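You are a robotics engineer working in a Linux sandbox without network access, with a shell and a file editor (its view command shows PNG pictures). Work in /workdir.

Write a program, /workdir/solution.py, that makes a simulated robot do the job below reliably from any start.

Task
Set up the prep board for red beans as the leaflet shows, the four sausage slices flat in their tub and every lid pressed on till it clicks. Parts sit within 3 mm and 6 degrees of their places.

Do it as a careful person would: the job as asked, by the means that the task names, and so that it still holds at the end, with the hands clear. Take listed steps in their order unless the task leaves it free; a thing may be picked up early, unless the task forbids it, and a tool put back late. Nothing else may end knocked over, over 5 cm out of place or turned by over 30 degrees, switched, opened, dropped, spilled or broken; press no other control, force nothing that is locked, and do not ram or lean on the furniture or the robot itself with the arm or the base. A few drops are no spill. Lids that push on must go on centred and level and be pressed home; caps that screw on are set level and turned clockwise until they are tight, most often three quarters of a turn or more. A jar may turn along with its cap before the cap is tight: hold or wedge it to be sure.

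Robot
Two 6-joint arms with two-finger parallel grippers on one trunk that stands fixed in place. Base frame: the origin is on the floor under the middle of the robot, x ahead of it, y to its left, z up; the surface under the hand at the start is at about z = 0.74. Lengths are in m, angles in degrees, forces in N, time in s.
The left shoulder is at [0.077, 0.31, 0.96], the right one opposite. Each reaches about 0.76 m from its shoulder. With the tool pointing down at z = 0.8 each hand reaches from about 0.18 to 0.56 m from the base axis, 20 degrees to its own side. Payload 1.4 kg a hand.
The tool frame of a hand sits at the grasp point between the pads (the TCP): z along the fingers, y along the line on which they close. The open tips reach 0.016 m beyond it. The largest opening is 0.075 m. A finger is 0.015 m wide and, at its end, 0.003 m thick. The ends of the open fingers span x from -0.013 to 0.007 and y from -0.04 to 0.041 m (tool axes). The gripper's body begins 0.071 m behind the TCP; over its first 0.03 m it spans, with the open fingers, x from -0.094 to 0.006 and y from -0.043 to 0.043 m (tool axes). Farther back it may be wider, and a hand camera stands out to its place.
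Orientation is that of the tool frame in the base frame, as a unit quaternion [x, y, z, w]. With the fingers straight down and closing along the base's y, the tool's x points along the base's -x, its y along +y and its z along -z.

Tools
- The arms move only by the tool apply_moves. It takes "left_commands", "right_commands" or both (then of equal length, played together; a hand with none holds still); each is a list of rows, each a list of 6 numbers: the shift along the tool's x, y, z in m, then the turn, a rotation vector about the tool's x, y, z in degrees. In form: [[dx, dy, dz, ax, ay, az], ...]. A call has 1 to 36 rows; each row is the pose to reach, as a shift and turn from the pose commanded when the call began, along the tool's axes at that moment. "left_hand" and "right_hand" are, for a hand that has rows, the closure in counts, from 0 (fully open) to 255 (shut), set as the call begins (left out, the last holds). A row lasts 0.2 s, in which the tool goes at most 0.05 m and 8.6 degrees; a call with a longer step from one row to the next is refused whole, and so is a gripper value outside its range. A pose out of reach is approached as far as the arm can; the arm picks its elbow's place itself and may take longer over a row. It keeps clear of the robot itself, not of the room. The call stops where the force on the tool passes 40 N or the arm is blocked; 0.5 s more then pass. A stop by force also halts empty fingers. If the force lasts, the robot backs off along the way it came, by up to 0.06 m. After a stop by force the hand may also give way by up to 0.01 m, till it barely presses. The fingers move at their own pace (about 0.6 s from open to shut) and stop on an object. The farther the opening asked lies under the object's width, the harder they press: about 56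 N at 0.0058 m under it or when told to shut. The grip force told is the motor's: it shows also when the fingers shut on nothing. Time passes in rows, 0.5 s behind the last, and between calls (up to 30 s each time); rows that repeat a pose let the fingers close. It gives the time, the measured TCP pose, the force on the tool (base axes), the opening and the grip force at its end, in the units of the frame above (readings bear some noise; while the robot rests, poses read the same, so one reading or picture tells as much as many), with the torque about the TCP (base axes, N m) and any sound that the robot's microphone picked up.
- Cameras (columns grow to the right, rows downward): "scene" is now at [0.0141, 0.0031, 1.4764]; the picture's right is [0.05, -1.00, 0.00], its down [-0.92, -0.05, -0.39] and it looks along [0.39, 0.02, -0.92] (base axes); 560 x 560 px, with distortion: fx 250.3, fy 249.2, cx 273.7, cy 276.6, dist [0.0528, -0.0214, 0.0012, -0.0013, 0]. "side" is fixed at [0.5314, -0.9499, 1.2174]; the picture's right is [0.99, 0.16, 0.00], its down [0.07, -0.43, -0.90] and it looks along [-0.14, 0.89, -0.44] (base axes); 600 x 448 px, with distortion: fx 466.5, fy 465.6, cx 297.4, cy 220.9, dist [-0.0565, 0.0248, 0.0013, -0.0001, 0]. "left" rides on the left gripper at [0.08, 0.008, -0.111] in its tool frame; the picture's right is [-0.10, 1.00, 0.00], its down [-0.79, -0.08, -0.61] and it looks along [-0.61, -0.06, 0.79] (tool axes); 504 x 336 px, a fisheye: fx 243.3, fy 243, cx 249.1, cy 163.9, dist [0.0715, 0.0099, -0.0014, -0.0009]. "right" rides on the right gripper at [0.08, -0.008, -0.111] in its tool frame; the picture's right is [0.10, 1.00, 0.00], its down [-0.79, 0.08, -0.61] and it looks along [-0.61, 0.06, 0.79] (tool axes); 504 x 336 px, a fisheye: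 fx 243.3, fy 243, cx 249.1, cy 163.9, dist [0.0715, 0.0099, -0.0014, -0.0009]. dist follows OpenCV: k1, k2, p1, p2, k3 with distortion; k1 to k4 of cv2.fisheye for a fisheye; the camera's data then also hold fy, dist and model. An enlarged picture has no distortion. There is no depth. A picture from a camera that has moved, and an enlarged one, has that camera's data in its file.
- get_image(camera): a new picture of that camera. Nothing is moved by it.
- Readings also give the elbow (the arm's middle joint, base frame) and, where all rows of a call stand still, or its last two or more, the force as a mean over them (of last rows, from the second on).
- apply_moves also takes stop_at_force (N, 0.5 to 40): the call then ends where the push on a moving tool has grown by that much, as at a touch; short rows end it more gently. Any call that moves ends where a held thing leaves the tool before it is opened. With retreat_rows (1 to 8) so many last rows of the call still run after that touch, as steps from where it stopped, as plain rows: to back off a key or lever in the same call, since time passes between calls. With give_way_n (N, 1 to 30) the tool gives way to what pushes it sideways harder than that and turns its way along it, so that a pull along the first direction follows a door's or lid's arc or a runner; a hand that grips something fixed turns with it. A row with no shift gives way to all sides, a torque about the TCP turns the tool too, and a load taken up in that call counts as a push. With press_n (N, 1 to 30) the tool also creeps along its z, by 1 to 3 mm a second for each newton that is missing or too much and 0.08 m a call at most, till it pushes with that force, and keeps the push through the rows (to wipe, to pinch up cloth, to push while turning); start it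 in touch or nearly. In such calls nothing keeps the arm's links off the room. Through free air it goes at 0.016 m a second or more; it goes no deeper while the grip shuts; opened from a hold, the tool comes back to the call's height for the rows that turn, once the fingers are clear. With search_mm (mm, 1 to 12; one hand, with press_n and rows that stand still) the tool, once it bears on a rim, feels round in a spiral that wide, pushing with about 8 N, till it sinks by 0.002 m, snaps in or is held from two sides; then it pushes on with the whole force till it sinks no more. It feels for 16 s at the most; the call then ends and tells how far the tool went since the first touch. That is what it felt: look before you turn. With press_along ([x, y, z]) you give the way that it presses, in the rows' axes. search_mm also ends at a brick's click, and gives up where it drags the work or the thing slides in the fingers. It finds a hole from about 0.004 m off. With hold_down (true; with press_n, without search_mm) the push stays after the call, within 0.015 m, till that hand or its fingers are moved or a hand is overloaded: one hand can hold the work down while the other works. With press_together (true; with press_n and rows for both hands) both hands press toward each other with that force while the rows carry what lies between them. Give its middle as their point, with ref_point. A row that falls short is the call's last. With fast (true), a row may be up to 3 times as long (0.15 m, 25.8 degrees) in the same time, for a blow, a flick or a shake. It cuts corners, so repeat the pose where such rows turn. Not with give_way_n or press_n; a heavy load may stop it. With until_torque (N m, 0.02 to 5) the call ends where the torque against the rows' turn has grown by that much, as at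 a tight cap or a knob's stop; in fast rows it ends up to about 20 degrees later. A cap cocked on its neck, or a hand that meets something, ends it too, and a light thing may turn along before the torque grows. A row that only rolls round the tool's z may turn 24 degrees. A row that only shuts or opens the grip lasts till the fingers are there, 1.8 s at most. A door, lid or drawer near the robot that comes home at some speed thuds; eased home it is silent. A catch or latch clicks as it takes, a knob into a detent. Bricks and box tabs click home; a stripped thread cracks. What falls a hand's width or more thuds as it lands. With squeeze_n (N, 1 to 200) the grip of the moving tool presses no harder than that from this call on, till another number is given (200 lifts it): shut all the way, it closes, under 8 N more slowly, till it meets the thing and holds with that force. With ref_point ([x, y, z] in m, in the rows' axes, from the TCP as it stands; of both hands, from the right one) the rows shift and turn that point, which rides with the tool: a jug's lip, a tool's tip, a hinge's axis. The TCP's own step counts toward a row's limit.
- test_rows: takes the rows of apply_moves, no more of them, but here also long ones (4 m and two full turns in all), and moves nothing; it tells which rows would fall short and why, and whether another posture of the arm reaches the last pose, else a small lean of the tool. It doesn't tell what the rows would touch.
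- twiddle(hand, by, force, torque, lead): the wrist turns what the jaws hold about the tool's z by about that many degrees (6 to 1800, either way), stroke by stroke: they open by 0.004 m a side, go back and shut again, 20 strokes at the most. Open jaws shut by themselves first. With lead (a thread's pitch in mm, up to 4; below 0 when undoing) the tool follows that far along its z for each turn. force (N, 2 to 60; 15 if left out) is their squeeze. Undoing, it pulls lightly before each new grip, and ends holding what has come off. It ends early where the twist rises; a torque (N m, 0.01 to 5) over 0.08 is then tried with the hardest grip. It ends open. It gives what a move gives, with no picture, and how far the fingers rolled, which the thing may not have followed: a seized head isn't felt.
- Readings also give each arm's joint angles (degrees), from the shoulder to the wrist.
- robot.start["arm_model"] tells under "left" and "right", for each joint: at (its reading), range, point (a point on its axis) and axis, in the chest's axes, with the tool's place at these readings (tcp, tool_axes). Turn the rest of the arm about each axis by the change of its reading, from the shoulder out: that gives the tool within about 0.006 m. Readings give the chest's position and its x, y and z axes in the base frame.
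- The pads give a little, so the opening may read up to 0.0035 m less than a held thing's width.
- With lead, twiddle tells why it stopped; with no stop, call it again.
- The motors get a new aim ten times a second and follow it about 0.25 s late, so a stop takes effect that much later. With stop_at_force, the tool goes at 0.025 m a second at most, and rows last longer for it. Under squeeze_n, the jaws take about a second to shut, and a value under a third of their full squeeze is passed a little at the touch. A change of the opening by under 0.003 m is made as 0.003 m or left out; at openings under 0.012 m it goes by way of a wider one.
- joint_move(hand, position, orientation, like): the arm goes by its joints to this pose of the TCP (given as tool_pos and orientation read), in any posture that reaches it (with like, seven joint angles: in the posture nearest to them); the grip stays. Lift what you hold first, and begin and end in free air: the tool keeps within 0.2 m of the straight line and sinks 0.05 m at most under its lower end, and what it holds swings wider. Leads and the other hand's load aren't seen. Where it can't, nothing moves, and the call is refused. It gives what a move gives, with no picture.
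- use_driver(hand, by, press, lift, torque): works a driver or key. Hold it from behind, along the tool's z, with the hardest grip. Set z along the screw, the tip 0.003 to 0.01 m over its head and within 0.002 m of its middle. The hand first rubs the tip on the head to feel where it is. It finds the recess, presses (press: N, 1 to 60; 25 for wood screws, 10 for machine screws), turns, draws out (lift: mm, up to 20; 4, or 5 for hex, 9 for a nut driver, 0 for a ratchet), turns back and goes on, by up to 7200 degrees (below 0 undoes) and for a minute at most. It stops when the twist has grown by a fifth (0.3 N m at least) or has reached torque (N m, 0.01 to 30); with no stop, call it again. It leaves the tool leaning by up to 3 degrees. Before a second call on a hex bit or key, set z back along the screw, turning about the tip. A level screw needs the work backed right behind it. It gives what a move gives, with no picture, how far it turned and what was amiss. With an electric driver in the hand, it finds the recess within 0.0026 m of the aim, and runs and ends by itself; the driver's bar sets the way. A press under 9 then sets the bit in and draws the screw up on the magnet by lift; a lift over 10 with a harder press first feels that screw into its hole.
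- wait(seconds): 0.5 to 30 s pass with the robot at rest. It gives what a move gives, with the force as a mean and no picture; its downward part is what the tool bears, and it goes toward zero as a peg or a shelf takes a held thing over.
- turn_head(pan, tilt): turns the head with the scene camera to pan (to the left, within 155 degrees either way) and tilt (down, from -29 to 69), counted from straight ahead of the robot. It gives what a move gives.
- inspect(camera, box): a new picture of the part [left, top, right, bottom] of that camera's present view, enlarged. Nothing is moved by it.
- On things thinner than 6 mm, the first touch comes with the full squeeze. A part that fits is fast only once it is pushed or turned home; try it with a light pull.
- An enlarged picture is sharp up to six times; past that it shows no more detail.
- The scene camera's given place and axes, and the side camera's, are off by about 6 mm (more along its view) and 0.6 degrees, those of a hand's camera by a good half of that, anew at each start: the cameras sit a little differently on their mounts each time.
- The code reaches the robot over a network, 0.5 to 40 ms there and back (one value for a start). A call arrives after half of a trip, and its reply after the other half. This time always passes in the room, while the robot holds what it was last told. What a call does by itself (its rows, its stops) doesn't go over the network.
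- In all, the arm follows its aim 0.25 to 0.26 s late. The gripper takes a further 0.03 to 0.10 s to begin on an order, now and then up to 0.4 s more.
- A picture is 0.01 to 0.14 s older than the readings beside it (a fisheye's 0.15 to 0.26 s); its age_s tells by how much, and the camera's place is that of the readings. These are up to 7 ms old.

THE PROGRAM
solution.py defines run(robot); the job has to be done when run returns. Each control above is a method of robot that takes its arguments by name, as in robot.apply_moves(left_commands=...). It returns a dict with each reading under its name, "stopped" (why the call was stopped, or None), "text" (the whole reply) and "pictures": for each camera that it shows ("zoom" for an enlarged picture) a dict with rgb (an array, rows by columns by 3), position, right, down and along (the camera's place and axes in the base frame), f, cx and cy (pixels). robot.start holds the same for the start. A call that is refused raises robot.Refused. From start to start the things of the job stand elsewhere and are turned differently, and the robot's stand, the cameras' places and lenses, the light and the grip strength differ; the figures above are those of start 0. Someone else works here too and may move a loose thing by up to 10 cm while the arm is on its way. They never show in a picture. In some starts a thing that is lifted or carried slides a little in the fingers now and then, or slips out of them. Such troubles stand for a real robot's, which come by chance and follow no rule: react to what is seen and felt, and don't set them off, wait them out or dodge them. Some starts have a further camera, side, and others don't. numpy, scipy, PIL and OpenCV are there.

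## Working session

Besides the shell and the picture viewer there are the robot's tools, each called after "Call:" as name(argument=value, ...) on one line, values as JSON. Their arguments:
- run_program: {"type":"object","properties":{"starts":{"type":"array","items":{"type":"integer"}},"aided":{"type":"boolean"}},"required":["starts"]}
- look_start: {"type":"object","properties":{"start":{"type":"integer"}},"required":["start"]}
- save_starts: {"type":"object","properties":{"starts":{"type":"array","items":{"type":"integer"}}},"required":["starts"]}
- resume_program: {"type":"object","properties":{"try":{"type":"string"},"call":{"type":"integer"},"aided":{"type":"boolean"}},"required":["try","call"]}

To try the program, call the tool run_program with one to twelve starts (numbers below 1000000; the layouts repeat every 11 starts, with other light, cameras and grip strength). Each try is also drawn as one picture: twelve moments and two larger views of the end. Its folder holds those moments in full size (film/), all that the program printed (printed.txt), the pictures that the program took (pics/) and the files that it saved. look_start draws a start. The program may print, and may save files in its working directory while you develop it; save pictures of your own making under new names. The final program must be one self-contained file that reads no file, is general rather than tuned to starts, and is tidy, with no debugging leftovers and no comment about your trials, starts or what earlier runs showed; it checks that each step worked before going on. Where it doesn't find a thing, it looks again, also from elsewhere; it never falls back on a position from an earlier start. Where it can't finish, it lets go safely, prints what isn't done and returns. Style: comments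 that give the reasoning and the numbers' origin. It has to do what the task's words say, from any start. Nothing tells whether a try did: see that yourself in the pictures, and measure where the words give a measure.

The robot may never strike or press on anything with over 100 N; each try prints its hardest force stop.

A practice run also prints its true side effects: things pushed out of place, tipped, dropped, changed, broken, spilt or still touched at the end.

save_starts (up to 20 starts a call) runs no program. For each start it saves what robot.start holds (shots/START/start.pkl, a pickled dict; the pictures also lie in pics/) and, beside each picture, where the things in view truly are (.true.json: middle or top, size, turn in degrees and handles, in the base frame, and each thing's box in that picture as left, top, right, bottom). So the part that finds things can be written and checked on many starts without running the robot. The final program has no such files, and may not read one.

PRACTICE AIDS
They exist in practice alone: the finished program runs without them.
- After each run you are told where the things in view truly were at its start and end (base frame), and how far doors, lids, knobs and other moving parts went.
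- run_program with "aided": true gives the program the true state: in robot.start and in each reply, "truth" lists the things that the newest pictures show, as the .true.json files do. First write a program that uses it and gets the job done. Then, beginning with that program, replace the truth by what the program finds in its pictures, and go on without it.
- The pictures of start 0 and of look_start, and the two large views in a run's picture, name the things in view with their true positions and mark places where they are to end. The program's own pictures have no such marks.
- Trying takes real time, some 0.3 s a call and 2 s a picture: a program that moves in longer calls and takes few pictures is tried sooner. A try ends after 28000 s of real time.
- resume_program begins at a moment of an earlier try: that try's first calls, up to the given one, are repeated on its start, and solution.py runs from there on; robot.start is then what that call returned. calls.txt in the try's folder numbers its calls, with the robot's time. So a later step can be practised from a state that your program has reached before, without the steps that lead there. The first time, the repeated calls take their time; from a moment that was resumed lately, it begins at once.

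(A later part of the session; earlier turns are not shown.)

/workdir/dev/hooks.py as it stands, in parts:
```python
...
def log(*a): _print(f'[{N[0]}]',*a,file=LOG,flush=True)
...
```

Call:
run_program(starts=[55,56,57,58], aided=true)

```text
start 55: the program ran to its end; ended at 1642 s after 744 calls; force stops 0; side effects: pb plate was pushed out of place; picture: runs/037_start55/film.png
truly, at the start (base frame, m): prep board middle [0.515, 0.129, 0.751], turned -91.0 degrees; celery tub middle [0.547, 0.467, 0.77], turned -88.0 degrees; pepper tub middle [0.704, 0.358, 0.77], turned -99.0 degrees; onion tub middle [0.661, 0.087, 0.77], turned 171.0 degrees; sausage tub middle [0.665, 0.484, 0.77], turned 124.0 degrees; cajun seasoning jar middle [0.539, 0.341, 0.768], turned 148.0 degrees; black pepper jar middle [0.362, 0.289, 0.768], turned -154.0 degrees; bouillon jar middle [0.407, 0.439, 0.768], turned 152.0 degrees; thyme jar middle [0.666, 0.206, 0.768], turned 4.0 degrees; thick sausage slice middle [0.356, -0.288, 0.746], turned 159.0 degrees; thick sausage slice middle [0.357, 0.043, 0.746], turned 145.0 degrees; thick sausage slice middle [0.657, -0.032, 0.746], turned -80.0 degrees; thick sausage slice middle [0.357, -0.212, 0.746], turned -132.0 degrees; tub lid middle [0.604, -0.127, 0.747], turned -92.0 degrees; tub lid middle [0.632, -0.434, 0.747], turned 105.0 degrees; tub lid middle [0.452, -0.359, 0.747], turned -108.0 degrees
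truly, at the end (base frame, m): prep board middle [0.515, 0.129, 0.751], turned -91.0 degrees; celery tub middle [0.559, 0.247, 0.778], turned -68.0 degrees; pepper tub middle [0.558, 0.169, 0.778], turned -139.0 degrees; onion tub middle [0.556, 0.088, 0.778], turned 171.0 degrees; sausage tub middle [0.554, 0.008, 0.778], turned -94.0 degrees; cajun seasoning jar middle [0.481, 0.249, 0.776], turned -91.0 degrees; black pepper jar middle [0.48, 0.169, 0.776], turned -92.0 degrees; bouillon jar middle [0.478, 0.091, 0.776], turned -92.0 degrees; thyme jar middle [0.477, 0.01, 0.776], turned -89.0 degrees; thick sausage slice middle [0.554, 0.009, 0.796], turned -111.0 degrees; thick sausage slice middle [0.556, 0.008, 0.758], turned 145.0 degrees; thick sausage slice middle [0.557, 0.009, 0.771], turned -60.0 degrees; thick sausage slice middle [0.556, 0.009, 0.783], turned -136.0 degrees; tub lid middle [0.53, -0.128, 0.747], turned -30.0 degrees; tub lid middle [0.558, 0.169, 0.807], turned 165.0 degrees; tub lid middle [0.556, 0.088, 0.807], turned -78.0 degrees

start 56: the program ran to its end; ended at 1444 s after 645 calls; force stops 0; side effects: none; picture: runs/037_start56/film.png
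truly, at the start (base frame, m): prep board middle [0.567, 0.129, 0.751], turned -90.0 degrees; celery tub middle [0.424, 0.383, 0.77], turned 139.0 degrees; pepper tub middle [0.387, 0.503, 0.77], turned 14.0 degrees; onion tub middle [0.686, 0.367, 0.77], turned -16.0 degrees; sausage tub middle [0.373, 0.243, 0.77], turned 48.0 degrees; cajun seasoning jar middle [0.47, 0.537, 0.768], turned 66.0 degrees; black pepper jar middle [0.503, 0.392, 0.768], turned 152.0 degrees; bouillon jar middle [0.5, 0.46, 0.768], turned -15.0 degrees; thyme jar middle [0.688, 0.041, 0.768], turned -123.0 degrees; thick sausage slice middle [0.337, 0.139, 0.746], turned 9.0 degrees; thick sausage slice middle [0.694, 0.161, 0.746], turned 26.0 degrees; thick sausage slice middle [0.356, -0.111, 0.746], turned 59.0 degrees; thick sausage slice middle [0.429, -0.405, 0.746], turned 142.0 degrees; tub lid middle [0.675, -0.1, 0.747], turned 106.0 degrees; tub lid middle [0.684, -0.248, 0.747], turned -145.0 degrees; tub lid middle [0.791, -0.363, 0.747], turned 68.0 degrees
truly, at the end (base frame, m): prep board middle [0.567, 0.129, 0.751], turned -90.0 degrees; celery tub middle [0.609, 0.249, 0.778], turned 129.0 degrees; pepper tub middle [0.61, 0.169, 0.778], turned -46.0 degrees; onion tub middle [0.61, 0.089, 0.778], turned -75.0 degrees; sausage tub middle [0.61, 0.009, 0.778], turned 59.0 degrees; cajun seasoning jar middle [0.531, 0.25, 0.776], turned -90.0 degrees; black pepper jar middle [0.53, 0.169, 0.776], turned -88.0 degrees; bouillon jar middle [0.531, 0.09, 0.776], turned -91.0 degrees; thyme jar middle [0.53, 0.009, 0.776], turned -93.0 degrees; thick sausage slice middle [0.608, 0.011, 0.758], turned 48.0 degrees; thick sausage slice middle [0.611, 0.01, 0.783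], turned 13.0 degrees; thick sausage slice middle [0.608, 0.009, 0.796], turned 83.0 degrees; thick sausage slice middle [0.612, 0.01, 0.771], turned -167.0 degrees; tub lid middle [0.609, 0.249, 0.807], turned -164.0 degrees; tub lid middle [0.61, 0.169, 0.807], turned -95.0 degrees; tub lid middle [0.61, 0.089, 0.807], turned 140.0 degrees

start 57: the program ran to its end; ended at 1756 s after 821 calls; force stops 0; side effects: none; picture: runs/037_start57/film.png
truly, at the start (base frame, m): prep board middle [0.431, -0.012, 0.751], turned -176.0 degrees; celery tub middle [0.343, 0.364, 0.77], turned 56.0 degrees; pepper tub middle [0.366, 0.14, 0.77], turned -16.0 degrees; onion tub middle [0.707, 0.389, 0.77], turned -75.0 degrees; sausage tub middle [0.49, 0.407, 0.77], turned -149.0 degrees; cajun seasoning jar middle [0.476, 0.198, 0.768], turned -157.0 degrees; black pepper jar middle [0.76, 0.238, 0.768], turned -154.0 degrees; bouillon jar middle [0.668, 0.069, 0.768], turned -45.0 degrees; thyme jar middle [0.639, 0.278, 0.768], turned -116.0 degrees; thick sausage slice middle [0.516, -0.517, 0.746], turned 40.0 degrees; thick sausage slice middle [0.664, -0.119, 0.746], turned 72.0 degrees; thick sausage slice middle [0.617, -0.29, 0.746], turned 154.0 degrees; thick sausage slice middle [0.304, -0.309, 0.746], turned 83.0 degrees; tub lid middle [0.563, -0.445, 0.747], turned 89.0 degrees; tub lid middle [0.735, -0.446, 0.747], turned -49.0 degrees; tub lid middle [0.393, -0.471, 0.747], turned 68.0 degrees
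truly, at the end (base frame, m): prep board middle [0.431, -0.012, 0.751], turned -176.0 degrees; celery tub middle [0.555, -0.045, 0.778], turned -151.0 degrees; pepper tub middle [0.473, -0.052, 0.778], turned -42.0 degrees; onion tub middle [0.394, -0.057, 0.778], turned -125.0 degrees; sausage tub middle [0.314, -0.062, 0.778], turned -168.0 degrees; cajun seasoning jar middle [0.548, 0.032, 0.776], turned -173.0 degrees; black pepper jar middle [0.51, 0.004, 0.78], turned 137.0 degrees; bouillon jar middle [0.388, 0.022, 0.776], turned -176.0 degrees; thyme jar middle [0.309, 0.016, 0.776], turned -173.0 degrees; thick sausage slice middle [0.313, -0.063, 0.758], turned 36.0 degrees; thick sausage slice middle [0.398, -0.058, 0.804], turned -33.0 degrees; thick sausage slice middle [0.313, -0.061, 0.783], turned -168.0 degrees; thick sausage slice middle [0.315, -0.061, 0.771], turned 63.0 degrees; tub lid middle [0.555, -0.045, 0.807], turned 139.0 degrees; tub lid middle [0.473, -0.052, 0.807], turned -8.0 degrees; tub lid middle [0.394, -0.057, 0.809], turned 100.0 degrees

start 58: the program ran to its end; ended at 1422 s after 679 calls; force stops 0; side effects: none; picture: runs/037_start58/film.png
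truly, at the start (base frame, m): prep board middle [0.449, -0.002, 0.751], turned 6.0 degrees; celery tub middle [0.694, 0.233, 0.77], turned 101.0 degrees; pepper tub middle [0.363, 0.323, 0.77], turned 133.0 degrees; onion tub middle [0.664, 0.383, 0.77], turned 155.0 degrees; sausage tub middle [0.462, 0.158, 0.77], turned -29.0 degrees; cajun seasoning jar middle [0.511, 0.308, 0.768], turned 41.0 degrees; black pepper jar middle [0.692, 0.145, 0.768], turned -93.0 degrees; bouillon jar middle [0.459, 0.495, 0.768], turned -171.0 degrees; thyme jar middle [0.364, 0.194, 0.768], turned 41.0 degrees; thick sausage slice middle [0.553, -0.261, 0.75], turned -85.0 degrees; thick sausage slice middle [0.585, -0.352, 0.746], turned -8.0 degrees; thick sausage slice middle [0.39, -0.283, 0.746], turned -80.0 degrees; thick sausage slice middle [0.673, -0.024, 0.746], turned -40.0 degrees; tub lid middle [0.674, -0.238, 0.747], turned 115.0 degrees; tub lid middle [0.751, -0.393, 0.747], turned 78.0 degrees; tub lid middle [0.444, -0.392, 0.747], turned 35.0 degrees
truly, at the end (base frame, m): prep board middle [0.449, -0.002, 0.751], turned 6.0 degrees; celery tub middle [0.326, 0.029, 0.778], turned 61.0 degrees; pepper tub middle [0.406, 0.037, 0.778], turned 122.0 degrees; onion tub middle [0.485, 0.045, 0.778], turned 136.0 degrees; sausage tub middle [0.565, 0.051, 0.778], turned -30.0 degrees; cajun seasoning jar middle [0.334, -0.05, 0.776], turned 8.0 degrees; black pepper jar middle [0.412, -0.042, 0.776], turned 6.0 degrees; bouillon jar middle [0.492, -0.033, 0.776], turned 6.0 degrees; thyme jar middle [0.571, -0.025, 0.776], turned 5.0 degrees; thick sausage slice middle [0.565, 0.051, 0.796], turned -46.0 degrees; thick sausage slice middle [0.564,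 0.05, 0.783], turned 41.0 degrees; thick sausage slice middle [0.566, 0.049, 0.771], turned -91.0 degrees; thick sausage slice middle [0.565, 0.053, 0.758], turned -40.0 degrees; tub lid middle [0.326, 0.029, 0.807], turned 145.0 degrees; tub lid middle [0.406, 0.037, 0.807], turned 118.0 degrees; tub lid middle [0.485, 0.045, 0.807], turned 66.0 degrees
```

```bash
cd /workdir/dev; cat > ds.sh <<'E'
#!/bin/bash
grep -E "DROP|INSPECTED|PRINT|SEEK|Error|FORGET|TRUE new|Clasp|DRAW_IN|END" ../runs/$1/log.txt | awk -v a=${2:-0} -v b=${3:-9999} '{n=substr($1,2)+0} n>=a&&n<=b' | awk '/FORGET/{f=$0;next} /TRUE new/{if(c++>1)next} !/TRUE new/{c=0} {print}' | sed -E 's/ at \[[^]]*\] r=/ r=/g; s/bite -?[0-9]+ //g; s/ +/ /g; s/(thick )?sausage slice/slice/g; s/nearest old.*//; s/PRINT Trouble: the/T/; s/TRUE new place/TRUE/' | grep -v "let go on purpose" | cut -c1-120
E
chmod +x ds.sh; ./ds.sh 037_start55
```

```text
[38] TRUE sausage tub [0.721, 0.436, 0.767] tilt 90 
[38] T left hand stopped in row 9 (left hand): the held thing left the tool.
[53] TRUE onion tub [0.66, 0.087, 0.859] tilt 0 
[54] TRUE onion tub [0.551, 0.089, 0.859] tilt 1 
[101] SEEK red tub
[102] TRUE celery tub [0.559, 0.247, 0.778] tilt 0 
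[114] INSPECTED red tub [0.7138 0.4451 0.7698] lean 90 dir -41 | est-true [0.0, 3.5, 2.8] tilt 90
[114] TAKE red tub Clasp left tilt 60 rel 36 r=0.670 cost 2.1
[123] SET_DOWN red tub Clasp left tilt 60 rel -48 r=0.462 cost 2.1
[124] TRUE sausage tub [0.72, 0.437, 0.849] tilt 90 
[124] DROP red tub at [0.6408 0.4467 0.8608]
[126] TRUE sausage tub [0.679, 0.421, 0.767] tilt 90 
[136] INSPECTED red tub [0.6761 0.4303 0.767 ] lean 90 dir -60 | est-true [4.4, 3.5, -0.0] tilt 90
[145] TRUE cajun seasoning jar [0.54, 0.342, 0.855] tilt 0 
[145] DROP orange jar at [0.515 0.3933 0.8828]
[147] TRUE cajun seasoning jar [0.526, 0.373, 0.768] tilt 0 
[156] INSPECTED orange jar [0.5192 0.3807 0.768 ] lean 0 dir -140 | est-true [0.7, 1.2, -0.0] tilt 0
[156] TAKE red tub Clasp left tilt 40 rel 19 r=0.630 cost 2.0
[164] SET_DOWN red tub Clasp left tilt 40 rel -33 r=0.439 cost 0.7
[165] TRUE sausage tub [0.683, 0.42, 0.86] tilt 90 
[166] TRUE sausage tub [0.483, 0.041, 0.858] tilt 87 
[178] INSPECTED red tub [ 0.3639 -0.0217 0.7639] lean 90 dir -171 | est-true [3.0, 0.3, -3.1] tilt 90
[178] TAKE red tub Clasp right tilt 30 rel -33 r=0.412 cost 0.5
[187] SET_DOWN red tub Clasp right tilt -49 rel -97 r=0.267 cost 0.9
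[188] TRUE sausage tub [0.369, -0.033, 0.857] tilt 90 
[188] DROP red tub at [ 0.3808 -0.1754 0.8872]
[189] TRUE sausage tub [0.401, -0.174, 0.873] tilt 63 
[190] TRUE sausage tub [0.41, -0.067, 0.766] tilt 90 
[199] INSPECTED red tub [ 0.4049 -0.0593 0.7637] lean 90 dir -169 | est-true [4.2, 0.9, -2.3] tilt 90
[199] TAKE red tub Clasp right tilt 50 rel -24 r=0.421 cost 0.9
[207] SET_DOWN red tub Clasp right tilt -40 rel -87 r=0.267 cost 0.6
[208] TRUE sausage tub [0.408, -0.07, 0.856] tilt 90 
[209] TRUE sausage tub [0.378, -0.304, 0.873] tilt 27 
[219] INSPECTED red tub none
[219] SEEK red tub
[228] INSPECTED red tub [ 0.325 -0.3593 0.7668] lean 1 dir -20 | est-true [5.5, -2.5, -3.2] tilt 0
[237] TRUE sausage tub [0.328, -0.364, 0.862] tilt 0 
[238] TRUE sausage tub [0.549, -0.042, 0.865] tilt 1 
[308] T slice is not where it was.
[318] INSPECTED slice [ 0.3776 -0.1243 0.746 ] lean 0 dir -135 | est-true [1.1, -0.5, -0.0] tilt 0
[327] TRUE slice [0.386, -0.129, 0.835] tilt 0 
[337] TRUE slice [0.555, 0.008, 0.783] tilt 0 
[526] DROP yellow lid at [0.4749 0.0114 0.8531]
[527] TRUE tub lid [0.471, -0.006, 0.836] tilt 0 
[528] TRUE tub lid [0.471, -0.006, 0.769] tilt 0 
[537] INSPECTED yellow lid [ 0.4658 -0.004 0.765 ] lean 1 dir -154 | est-true [3.0, -1.7, -4.0] tilt 0
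[537] Tre is no way to bring the yellow lid to its place.
[545] INSPECTED yellow lid [ 0.4653 -0.0002 0.7628] lean 8 dir -145 | est-true [2.4, 2.1, -6.2] tilt 0
[545] Tre is no way to bring the yellow lid to its place.
[554] INSPECTED yellow lid [0.4658 0.0001 0.7633] lean 8 dir -143 | est-true [3.0, 2.4, -5.7] tilt 0
[554] Tre is no way to bring the yellow lid to its place.
[562] INSPECTED yellow lid [ 0.4641 -0.0016 0.7658] lean 6 dir 166 | est-true [0.9, 0.2, -3.2] tilt 0
[562] Tre is no way to bring the yellow lid to its place.
[570] INSPECTED yellow lid [ 0.4694 -0.0063 0.7648] lean 1 dir 161 | est-true [6.6, -3.8, -4.2] tilt 0
[570] Tre is no way to bring the yellow lid to its place.
[578] INSPECTED yellow lid [ 0.4636 -0.0036 0.769 ] lean 0 dir 43 | est-true [0.8, -1.1, -0.0] tilt 0
[587] DROP yellow lid at [ 0.5324 -0.1575 0.8518]
[588] TRUE tub lid [0.53, -0.13, 0.836] tilt 0 
[589] TRUE tub lid [0.53, -0.128, 0.747] tilt 0 
[599] INSPECTED yellow lid [ 0.526 -0.1225 0.7408] lean 6 dir -131 | est-true [5.2, 1.3, -6.2] tilt 0
[599] Tre is no way to bring the yellow lid to its place.
[607] INSPECTED yellow lid [ 0.526 -0.1215 0.7422] lean 1 dir -122 | est-true [5.2, 2.3, -4.8] tilt 0
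[623] TRUE thyme jar [0.666, 0.206, 0.855] tilt 0 
[624] TRUE thyme jar [0.306, -0.122, 0.856] tilt 1 
[744] PRINT Not done: the yellow lid is not in its place.
[744] END ['yellow lid']
```

View /workdir/runs/037_start55/film.png

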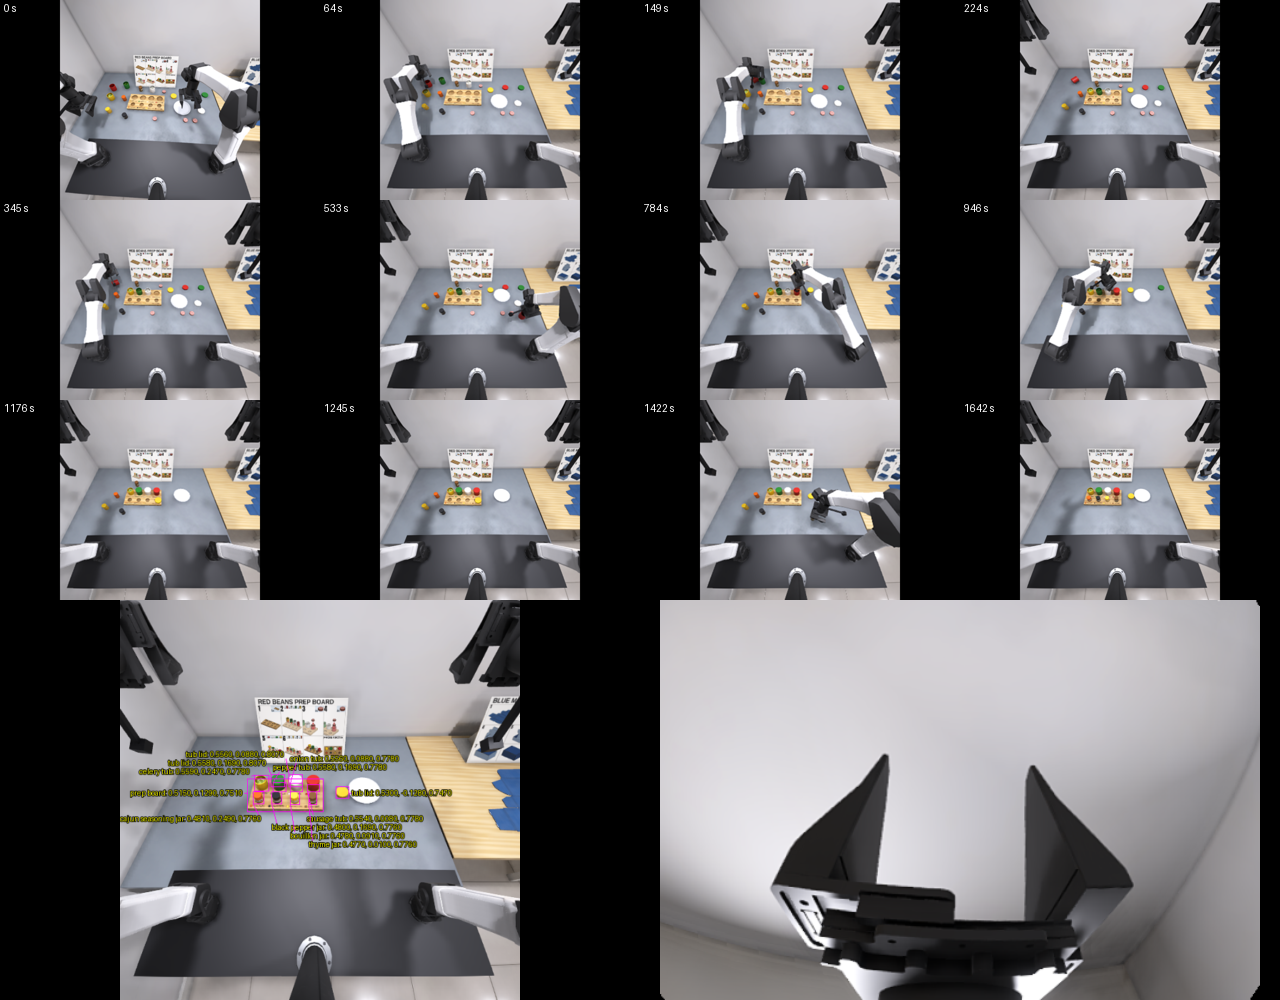

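```bash
cd /workdir; wc -l src/*.py; ls dev runs | head -150
```

```text
   105 src/s1_geom.py
   538 src/s2_vision.py
   203 src/s3_arm.py
   435 src/s4_find.py
   553 src/s5_plan.py
   288 src/s6_hand.py
   495 src/s7_job.py
  2617 total
dev:
a.out
a1.py
a10.py
a11.py
a12.py
a13.py
a14.py
a15.py
a16.py
a17.py
a18.py
a19.py
a2.py
a20.py
a21.py
a22.py
a23.py
a24.py
a25.py
a26.py
a27.py
a28.py
a3.py
a4.py
a5.py
a6.py
a7.py
a8.py
a9.py
b.out
b1.py
b2.py
b3.py
b4.pkl
b4.py
b5.py
b6.py
b7.py
base0.py
c.out
cal3.pkl
d.out
ds.sh
e1.py
e2.py
e3.py
e4.py
e5.py
e6.py
e7.py
ed.py
f1.py
f1a.out
f1b.out
fs.sh
hooks.py
k0.out
k1.out
k1.py
k7.txt
km4.txt
lay.pkl
lay0.pkl
lib.py
mk.sh
mont.py
o0.txt
o1.txt
rect.npy
rep.py
rng.sh
sm.py
t1.out
t1.py
t2.py
x0.py
x1.py
x10.py
x11.py
x2.py
x3.py
x4.py
x5.py
x6.py
x7.py
x8.py
x9.py

runs:
002_start0
003_start0
004_start3
005_start0
006_start0
006_start1
006_start10
006_start2
006_start3
006_start4
006_start5
006_start6
006_start7
006_start8
006_start9
007_start2
008_start2
009_start7
010_start7
011_start7
012_start7
013_start7
014_start7
015_start3
015_start7
016_start3
017_start12
017_start20
018_start12
018_start20
019_start12
020_start0
021_start12
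022_start12
023_start11
023_start12
023_start16
023_start21
024_start16
025_start16
026_start16
027_start16
028_start11
028_start21
028_start33
028_start34
028_start35
029_start11
029_start16
029_start40
029_start41
029_start42
029_start43
029_start45
029_start46
030_start46
031_start46
032_start43
032_start45
032_start46
```

```bash
cd /workdir; cat src/s7_job.py
```

```text
# ---------------------------------------------------------------------------
# The job
# ---------------------------------------------------------------------------

# Push fits take up to about 25 N; the robot stops by itself at 40 N.
LID_FORCE = 32
# Enough for the fingertips to carry a part along on the table, and short of denting a slice.
DRAG_FORCE = {'lid': 5, 'slice': 3.3}
# If all goes well, a part takes up to four moves: two stopovers, placing and pressing.
MOST_MOVES, MOST_MENDS, MOST_DRAGS, MOST_SETBACKS = 20, 20, 4, 30


class Job:

    def __init__(self, robot):
        self.robot = robot
        self.scene = Scene()
        self.hands = [Hand(robot, side) for side in SIDES]
        self.out = None  # the hand that is over the table
        self.stance = None  # the last one that it took up
        self.eye = None  # the head camera's true pose
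        self.moves, self.mends, self.drags, self.rescues, self.presses = (collections.Counter() for _ in range(5))

    # --- Getting about -----------------------------------------------------

    def travel(self, hand, goal, opening=None):
        """Brings a hand above goal, the other one out of its way first."""
        if self.out not in (None, hand):
            self.park()
        self.out = hand
        route = plan_route(hand, goal, Room(self.scene, [hand.held]))
        if not route:
            raise Trouble(f'the {hand.side} hand has no free way to {goal.p.round(3)}')
        here = hand.pose
        if route[0].p[2] > here.p[2] + 0.002:
            # Slowly out of the narrow first, and the fingers move only once they are clear.
            hand.follow([here.shifted(UP * min(rise, route[0].p[2] - here.p[2]))
                         for rise in (0.004, 0.01, 0.02, 0.04, 1)], rest=0)
        hand.arrive(route[1:], opening)

    def park(self):
        if self.out:
            self.travel(self.out, parked(self.out.side))
            self.out = None

    # --- Looking -----------------------------------------------------------

    def head_view(self):
        """The head's whole picture, and a sharper one of the table made of three enlargements."""
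        robot = self.robot
        whole = View(robot.get_image(camera='scene')['pictures']['scene'], self.eye)
        pictures = []
        for y in (0.41, 0, -0.41):
            corners = whole.project(np.array([(x, y + dy, z) for x, z in ((0.22, TABLE_Z), (0.83, 0.8))
                                              for dy in (-0.27, 0.27)]))
            box = np.r_[np.maximum(corners.min(0), 0), np.minimum(corners.max(0), whole.size)]
            pictures.append(robot.inspect(camera='scene', box=[int(v) for v in box])['pictures']['zoom'])
        return whole, stitch(pictures, self.eye)

    def first_survey(self):
        scene = self.scene
        for hand in self.hands:
            hand.send(joint_sweep(hand.side, hand.reading, parked(hand.side)), FULL_OPENING)
        for pan, tilt in ((0, 58), (0, 50), (10, 62), (-10, 62)):
            self.robot.turn_head(pan=pan, tilt=tilt)
            self.robot.wait(seconds=0.5)
            whole, view = self.head_view()
            table = table_tone(view)
            # The head camera's stated pose is worst along its line of sight.
            scene.board = find_board(view, table, spread((0.006, 0.006, 0.012), 0.5 * DEG))
            if scene.board:
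                self.eye = whole.pose = view.pose
                scene.leaflet, scene.wall = find_leaflet(view, table), find_wall(whole)
                return scene.search(view, tidy=True)
        raise Trouble('the prep board is not to be seen')

    def survey(self):
        self.park()
        _, view = self.head_view()
        for part in self.scene.review(view):
            # Among the others on the board the head may miss it, so a hand looks closer.
            if part not in self.scene.placed or not self.confirm(part):
                self.scene.forget(part)
        self.scene.search(view)

    def stand_over(self, hand, azimuth, distance, z, turn, tilt):
        """Brings the hand over the table and returns the point under it. Angles count toward its own side."""
        mirror = SIDES[hand.side] * DEG
        point = arm_base(hand.side) * (1, 1, 0) + rot_z(azimuth * mirror) @ (distance, 0, z)
        self.travel(hand, Pose(point, tool_axes((azimuth + turn) * mirror, tilt * DEG)), FULL_OPENING)
        return np.r_[point[:2], TABLE_Z]

    def calibrate(self, hand):
        """Three views from unlike postures tell the joints' errors apart."""
        for posture in ((-35, 0.40, 0.93, 0, 15), (-30, 0.42, 0.90, 40, 10), (-15, 0.48, 0.90, -25, 35)):
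            point = self.stand_over(hand, *posture)
            hand.see_fingers(hand.picture(hand.pose.p, 100))
            hand.place_view(hand.picture(), self.scene, point, 8)

    def seek(self, part):
        """Looks for a part with the head, then with the hands, which see behind things."""
        self.survey()
        for turn, hand, azimuth in itertools.product((0, -40, 40), self.hands, (-40, -15, 10)):
            if part.pose is not None:
                return
            point = self.stand_over(hand, azimuth, 0.38, 0.97, turn, 20)
            view = hand.picture()
            hand.place_view(view, self.scene, point, 8)
            self.scene.search(view)

    def look(self, hand, target, point, half=140):
        """Takes a picture round a point, where the target has to be unless it is hidden, and learns from it."""
        for boldness in (5, 10, 10):
            view = hand.picture(point, half) if half else hand.picture()
            fit = hand.place_view(view, self.scene, point, boldness)
            there = target is None or fit and (fit.support[target] > 0.3 or fit.seen[target] < 0.12)
            jar, support = target, fit and target and fit.support[target] * (fit.seen[target] > 0.3)
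            if hand.held:
                jar, support = hand.held, hand.see_held(view, self.scene)
            if support and support > 0.55 and jar.kind == 'jar' and not (jar.fallen or hand.suspected):
                read_label(view, jar, self.scene.things)
            if there and not hand.suspected:
                break
            # From a little higher there are other things in front and behind.
            hand.follow([hand.pose.shifted(UP * 0.02)], rest=5)
        hand.suspected = None
        if not there:
            raise Trouble(f'the {target} is not where it was')
        return view

    def examine(self, part):
        """Brings an empty hand over a part that is in its place, and fits the part to its view.

        Returns the stance, with the fingertips on the part, and the share of its outline that agrees."""
        scene = self.scene
        room = Room(scene, [part, scene.host(part)] + scene.slices)
        options = by_cost(Stance(hand, Hold(part, tilt, 0.0, 0.0), part.pose.p, room, -2 * part.radius)
                          for hand in self.hands for tilt in TILTS if tilt > 0)
        if not options:
            raise Trouble(f'no hand gets at the {part}')
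        stance = self.stance = min(options, key=lambda option: option.cost + 0.3 * (option.hand is not self.out))
        self.travel(stance.hand, stance.tool(part.pose.p).shifted(UP * 0.035), FULL_OPENING)
        view = self.look(stance.hand, scene.board, part.top)
        poses, doubt = [part.pose], part.doubt
        if part.kind == 'lid' and part not in scene.clicked:
            # Set on over 3 mm off, a lid rides on the rim with one side, and leans 12 degrees to the other.
            poses += [part.pose.nudged(np.r_[0.004 * low + 0.002 * UP, 12 * DEG * axis]) for low, axis in zip(*ring(8))]
            doubt = spread(0.0012, (1.5 * DEG, 1.5 * DEG, 0))
        fits = []
        for part.pose in poses:
            fits.append((Fit(view, {part: doubt}, scene.things, FIXED, 0).support[part], part.pose))
        support, part.pose = max(fits, key=lambda pair: pair[0] - 0.3 * pair[1].lean)
        return stance, support

    def confirm(self, part):
        return self.examine(part)[1] > 0.35

    def inspect(self, part):
        """Makes out how a part lies that has been dropped or has given trouble."""
        scene, near = self.scene, part.middle
        # Along its axis, the camera sees one of its ends.
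        along = np.abs(np.cos(HEADINGS - direction(part.pose.R[:, 2]))) * math.sin(part.pose.lean)
        stance = plan_look(self.hands, scene, part, 2 * along)
        part.unsure = False
        if not stance:
            return
        stance.blame()
        self.travel(stance.hand, stance.tool(part.spot), FULL_OPENING)
        scene.forget(part)
        self.look(stance.hand, None, near, 0)
        if not scene.make_out(self.look(stance.hand, None, near), part, near):
            part.pose, part.unsure = None, True
            part.mirages.append(near)

    def find_label(self, jar):
        """Looks at a jar from where an end of its label is likeliest to show, till it has been seen.

        Returns whether that could be done."""
        while not jar.label_known:
            chance = np.mean([shows_label_end(direction(jar.pose.R @ middle)) for middle in jar.label_middles()], 0)
            for heading in jar.label_looks:
                chance[np.abs(wrap(HEADINGS - heading)) < 25 * DEG] = 0
            stance = plan_look(self.hands, self.scene, jar, np.where(chance > 0.2, 3 * chance, -math.inf))
            if not stance:
                return False
            jar.label_looks.append(stance.heading)
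            self.travel(stance.hand, stance.tool(jar.spot), FULL_OPENING)
            self.look(stance.hand, jar, jar.middle, 0)
            self.look(stance.hand, jar, jar.middle, 70)
        return True

    # --- Handling ----------------------------------------------------------

    def take(self, stance):
        hand, hold, part = stance.hand, stance.hold, stance.hold.part
        self.stance = stance
        self.travel(hand, hold.grasp(stance.heading), stance.opening)
        for half in (0, 140, 140, 140):
            self.look(hand, part, part.middle, half)
            hover = hold.grasp(stance.heading).shifted(UP * (hold.depth + 0.012))
            if half and norm(hover.p - hand.pose.p) < 0.005:
                break
            hand.settle(hover, 0.003, rest=3)
        grasp = hold.grasp(stance.heading)
        hand.settle(grasp.shifted(UP * (hold.depth + 0.005)), 0.0018)
        if hand.settle(grasp, 0.0015, 0.005, stop_at_force=8) > min(0.009, 0.45 * hold.depth):
            raise Trouble(f'the fingers did not get down round the {part}')
        if not hand.close_on(part, hold.width):
            hand.grip(stance.opening)
            raise Trouble(f'the fingers did not close on the {part}')

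    def line_up(self, hand, target, aim, height):
        """Brings the hand to this height over the pose aim(), which pictures of the target refine."""
        self.travel(hand, aim())
        self.look(hand, target, aim().world(hand.in_hand.p), 0)
        for _ in range(3):
            hand.settle(aim().shifted(UP * (height + 0.006)), 0.003, rest=3)
            self.look(hand, target, aim().world(hand.in_hand.p))
            miss = hand.held.pose.step_to(aim() @ hand.in_hand)
            if norm(miss[:2]) < 0.004 and norm(miss[3:5]) < 2.5 * DEG:
                break
        hand.settle(aim().shifted(UP * height), 0.0009, CREEP)
        return aim()

    def let_go(self, stance):
        hand, part = stance.hand, stance.hand.held
        if hand.has_lost_hold():
            raise Trouble(f'the {part} has left the fingers')
        hand.grip(stance.opening)
        part.pose, hand.held = hand.pose @ hand.in_hand, None
        # Each grasp turns a jar by a degree or two.
        part.doubt_label(0.1)

    def set_down(self, stance):
        hand, part = stance.hand, stance.hand.held
        self.travel(hand, hand.carrying(stance, stance.spot))
        self.look(hand, None, stance.spot, 0)
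        down = hand.carrying(stance, stance.spot)
        hand.settle(down.shifted(UP * 0.012), 0.002)
        hand.lower(down, 5)
        self.let_go(stance)
        part.pose = part.resting(np.r_[part.spot[:2], TABLE_Z], part.pose.R)
        part.doubt, part.unsure = on_table(0.003), isinstance(stance.hold, Clasp)

    def seat(self, stance):
        hand, part, scene = stance.hand, stance.hand.held, self.scene
        planned = stance.heading

        def aim():
            if self.minds_label(part):
                axes = hand.carrying(stance, stance.spot).R @ hand.in_hand.R
                stance.heading += scene.label_turn(part, axes)
                if abs(stance.heading - planned) > 15 * DEG:
                    raise Trouble(f'the label of the {part} is not where it was thought to be')
            return hand.carrying(stance, scene.board.seat(part))

        for _ in range(3):
            if hand.lower(self.line_up(hand, scene.board, aim, Board.DEPTH + 0.004), 8) < Board.DEPTH / 2:
                return self.let_go(stance)
        raise Trouble(f'the {part} does not go into its recess')

    def fill_in(self, stance):
        hand = stance.hand
        tub = self.scene.host(hand.held)
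        down = self.line_up(hand, tub, lambda: hand.carrying(stance, tub.top), 0.005)
        # Opened inside the tub's mouth, the fingertips would take hold of it.
        tips = down.world([(x, y, TIP) for x in (-0.0045, 0.007) for y in (-0.02, 0.02)])[:, 2].min()
        hand.settle(down.shifted(UP * (tub.top[2] + 0.0045 - tips)), 0.0009, CREEP)
        self.let_go(stance)
        if hand.opening < stance.opening - 0.002:
            hand.grip(hand.opening - 0.006)

    def put_on(self, stance):
        hand, lid, scene = stance.hand, stance.hand.held, self.scene
        clicks = hand.clicks
        down = self.line_up(hand, scene.host(lid), lambda: hand.carrying(stance, scene.goal(lid)), LID_RESTING + 0.003)
        hand.lower(down, 6)
        self.let_go(stance)
        self.presses[lid] = 0
        if hand.clicks > clicks:
            scene.clicked.append(lid)

    def press_home(self, lid):
        """Presses on the lid's middle with the shut fingertips; held by its rim, it would slip first."""
        scene = self.scene
        self.presses[lid] += 1
        stance, support = self.examine(lid)
        if support < 0.35 and self.presses[lid] == 1:
            raise Trouble(f'the {lid} is not to be seen on its tub')
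        if self.presses[lid] > 4:
            # It is taken off and put on anew.
            scene.placed.remove(lid)
            lid.doubt = spread(0.002, (2 * DEG, 2 * DEG, 0))
            return
        hand, clicks = stance.hand, stance.hand.clicks
        touch = stance.tool(scene.goal(lid))
        hand.grip(0, squeeze_n=40)
        hand.settle(touch.shifted(UP * 0.009), 0.0015)
        try:
            if lid.pose.lean > 5 * DEG or self.presses[lid] > 1:
                # Rubbed round in a circle, a lid that rides on the rim drops over it.
                round_trip = [touch.shifted(0.012 * radial) for radial in np.roll(ring(8)[0], 3 * self.presses[lid], 0)]
                hand.stroke([touch] + round_trip + [round_trip[0], touch], 2.5)
            if lid.pose.lean > 5 * DEG and self.presses[lid] < 3:
                return  # It is looked at again before it is pressed.
            hand.press(touch, LID_FORCE)
        finally:
            if hand.clicks > clicks:
                scene.clicked.append(lid)
            scene.anchor()
        if lid not in scene.clicked:
            raise Trouble(f'the {lid} has not clicked')

    def draw_in(self, drag, part):
        hand = drag.hand
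        self.drags[part] += 1
        self.travel(hand, drag.tool(part.pose.p, part.height), FULL_OPENING)
        self.look(hand, part, part.middle)
        hand.grip(0, squeeze_n=40)
        on = drag.tool(part.pose.p, part.height)
        hand.settle(on.shifted(UP * 0.012), 0.002)
        hand.stroke([on.shifted(drag.pull * share) for share in np.linspace(0, 1, 6)],
                    DRAG_FORCE[part.kind] + 0.4 * self.drags[part])
        part.pose = None
        self.survey()

    # --- The order of things -----------------------------------------------

    def carry(self, move):
        scene, part = self.scene, move.pick.hold.part
        self.take(move.pick)
        if not move.put.for_good:
            return self.set_down(move.put)
        {'tub': self.seat, 'jar': self.seat, 'slice': self.fill_in, 'lid': self.put_on}[part.kind](move.put)
        scene.placed.append(part)
        scene.anchor()
        # Only four slices that all lie flat bring the last one to just under the tub's rim.
        if part.kind == 'slice' and all(map(scene.is_done, scene.slices)) and not self.confirm(part):
            scene.forget(part)
            raise Trouble('the last slice does not lie flat on the other three')
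        # Of the 6 degrees allowed, 1.5 are left for the error of the look.
        if self.minds_label(part) and self.find_label(part) and abs(scene.label_turn(part, part.pose.R)) > 4.5 * DEG:
            scene.placed.remove(part)
            print(f'The label of the {part} is askew.')

    def minds_label(self, part):
        """A jar is to show its label as on the leaflet. If that fails again and again, it goes in as it is."""
        return part.kind == 'jar' and self.moves[part] < MOST_MOVES - 6

    def tidy_up(self):
        """Makes one move for a part that is not ready to be taken; returns whether there was one."""
        scene, hands = self.scene, self.hands
        for part in (part for part in scene.loose if self.mends[part] < MOST_MENDS):
            room, action = Room(scene, [part]), None
            if part.unsure:
                action = functools.partial(self.inspect, part)
            elif part.astray:
                move = (plan_righting(hands, scene, part) if part.fallen
                        else plan_fetch(stances(hands, part, part.pose.p, room), room, part))
                action = move and functools.partial(self.carry, move)
            if not action and not part.fallen:
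                # From 0.68 m on, a grasp needs a straight elbow, or the camera nearly on the
                # table. Such parts are drawn in first, while little stands in the arm's way.
                drag = self.drags[part] < MOST_DRAGS and plan_drag(hands, scene, part, 0.68)
                action = drag and functools.partial(self.draw_in, drag, part)
            if action:
                self.mends[part] += 1
                action()
                return True
        return False

    def bring_on(self, part):
        """Makes one move that brings a part nearer to its place; returns whether there was one."""
        scene, hands = self.scene, self.hands
        if not self.minds_label(part):
            move = plan_move(hands, scene, part)
        elif self.find_label(part):
            move = plan_move(hands, scene, part, scene.label_turn(part, part.pose.R))
        else:
            room = Room(scene, [part])
            move = plan_fetch(stances(hands, part, part.pose.p, room), room, part)
        if move and move.put.for_good and self.rescues[part] < 3:
            rescue = plan_rescue(hands, scene, part)
            self.rescues[part] += bool(rescue)
            move = rescue or move
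        drag = not move and self.drags[part] < MOST_DRAGS and plan_drag(hands, scene, part, 0.6)
        if move:
            self.carry(move)
        elif drag:
            self.draw_in(drag, part)
        return bool(move or drag)

    def advance(self, todo):
        """Makes one move that brings one of these parts on."""
        for part in todo:
            if part in self.scene.placed:
                self.moves[part] += 1
                return self.press_home(part)
        if self.tidy_up():
            return
        for part in (part for part in todo if part.pose is not None and not part.fallen):
            self.moves[part] += 1
            if self.bring_on(part):
                return
            self.moves[part] -= 1
        part = todo[0]
        self.moves[part] += 3
        if part.pose is None:
            return self.seek(part)
        clearing = plan_clearing(self.hands, self.scene, part)
        if not clearing:
            part.unsure = True
            raise Trouble(f'there is no way to bring the {part} to its place')
        self.carry(clearing)

    def pending(self):
        """What is left to do of the first unfinished step of the leaflet."""
        scene = self.scene
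        for parts in (scene.tubs, scene.slices, scene.lids, scene.jars):
            todo = [part for part in parts if not scene.is_done(part) and self.moves[part] < MOST_MOVES
                    and scene.host(part) in scene.placed + [None]]
            if todo:
                # The hand reaches over the nearer places, so the farthest is filled first.
                return sorted(todo, key=lambda part: -min(bearing(side, scene.goal(part))[1] for side in SIDES))
        return []

    def free_hand(self):
        """Sets down on a free place whatever the hand still holds."""
        hand = self.out
        if not hand or not hand.held:
            return
        part = hand.held
        hand.send([])
        if hand.has_lost_hold():
            hand.held, part.pose = None, None
            return
        room = Room(self.scene, [part])
        spots = free_spots(room, part)
        for spot in spots[np.argsort(norm(spots - hand.pose.p))]:
            stance = Stance(hand, self.stance.hold, spot, room)
            if stance.cost < stance.hold.cost + part.mishaps[hand.side, stance.hold.tilt] + 1:
                return self.set_down(stance)
        raise Trouble(f'there is no place to set the {part} down')

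    def work(self):
        """Does the job, as far as it can be done."""
        self.first_survey()
        # The head checks on everything after each step of the leaflet, and after any trouble.
        step, setbacks, fresh = 'tub', 0, list(self.hands)
        while setbacks < MOST_SETBACKS:
            try:
                if fresh:
                    self.calibrate(fresh.pop())
                    continue
                self.free_hand()
                todo = self.pending()
                if not todo or todo[0].kind != step:
                    self.survey()
                    todo = self.pending()
                    if not todo:
                        return
                    step = todo[0].kind
                self.advance(todo)
            except (Trouble, self.robot.Refused) as trouble:
                print(f'Trouble: {trouble}.')
                step, setbacks = None, setbacks + 1
                if self.stance:
                    self.stance.blame()
                    self.stance.hold.part.unsure = True

    def withdraw(self):
        """Leaves the hands empty and clear of everything."""
        for _ in range(3):
            try:
                self.free_hand()
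                return self.park()
            except (Trouble, self.robot.Refused) as trouble:
                print(f'Trouble: {trouble}.')

    def report(self):
        scene = self.scene
        for part in scene.tubs + scene.slices + scene.lids + scene.jars:
            if not scene.is_done(part):
                lack = 'has not clicked' if part in scene.placed else 'is not in its place'
                print(f'Not done: the {part} {lack}.')


def run(robot):
    job = Job(robot)
    try:
        job.work()
    except (Trouble, robot.Refused, np.linalg.LinAlgError) as trouble:
        print(f'Giving up: {trouble}.')
    job.withdraw()
    job.report()
```

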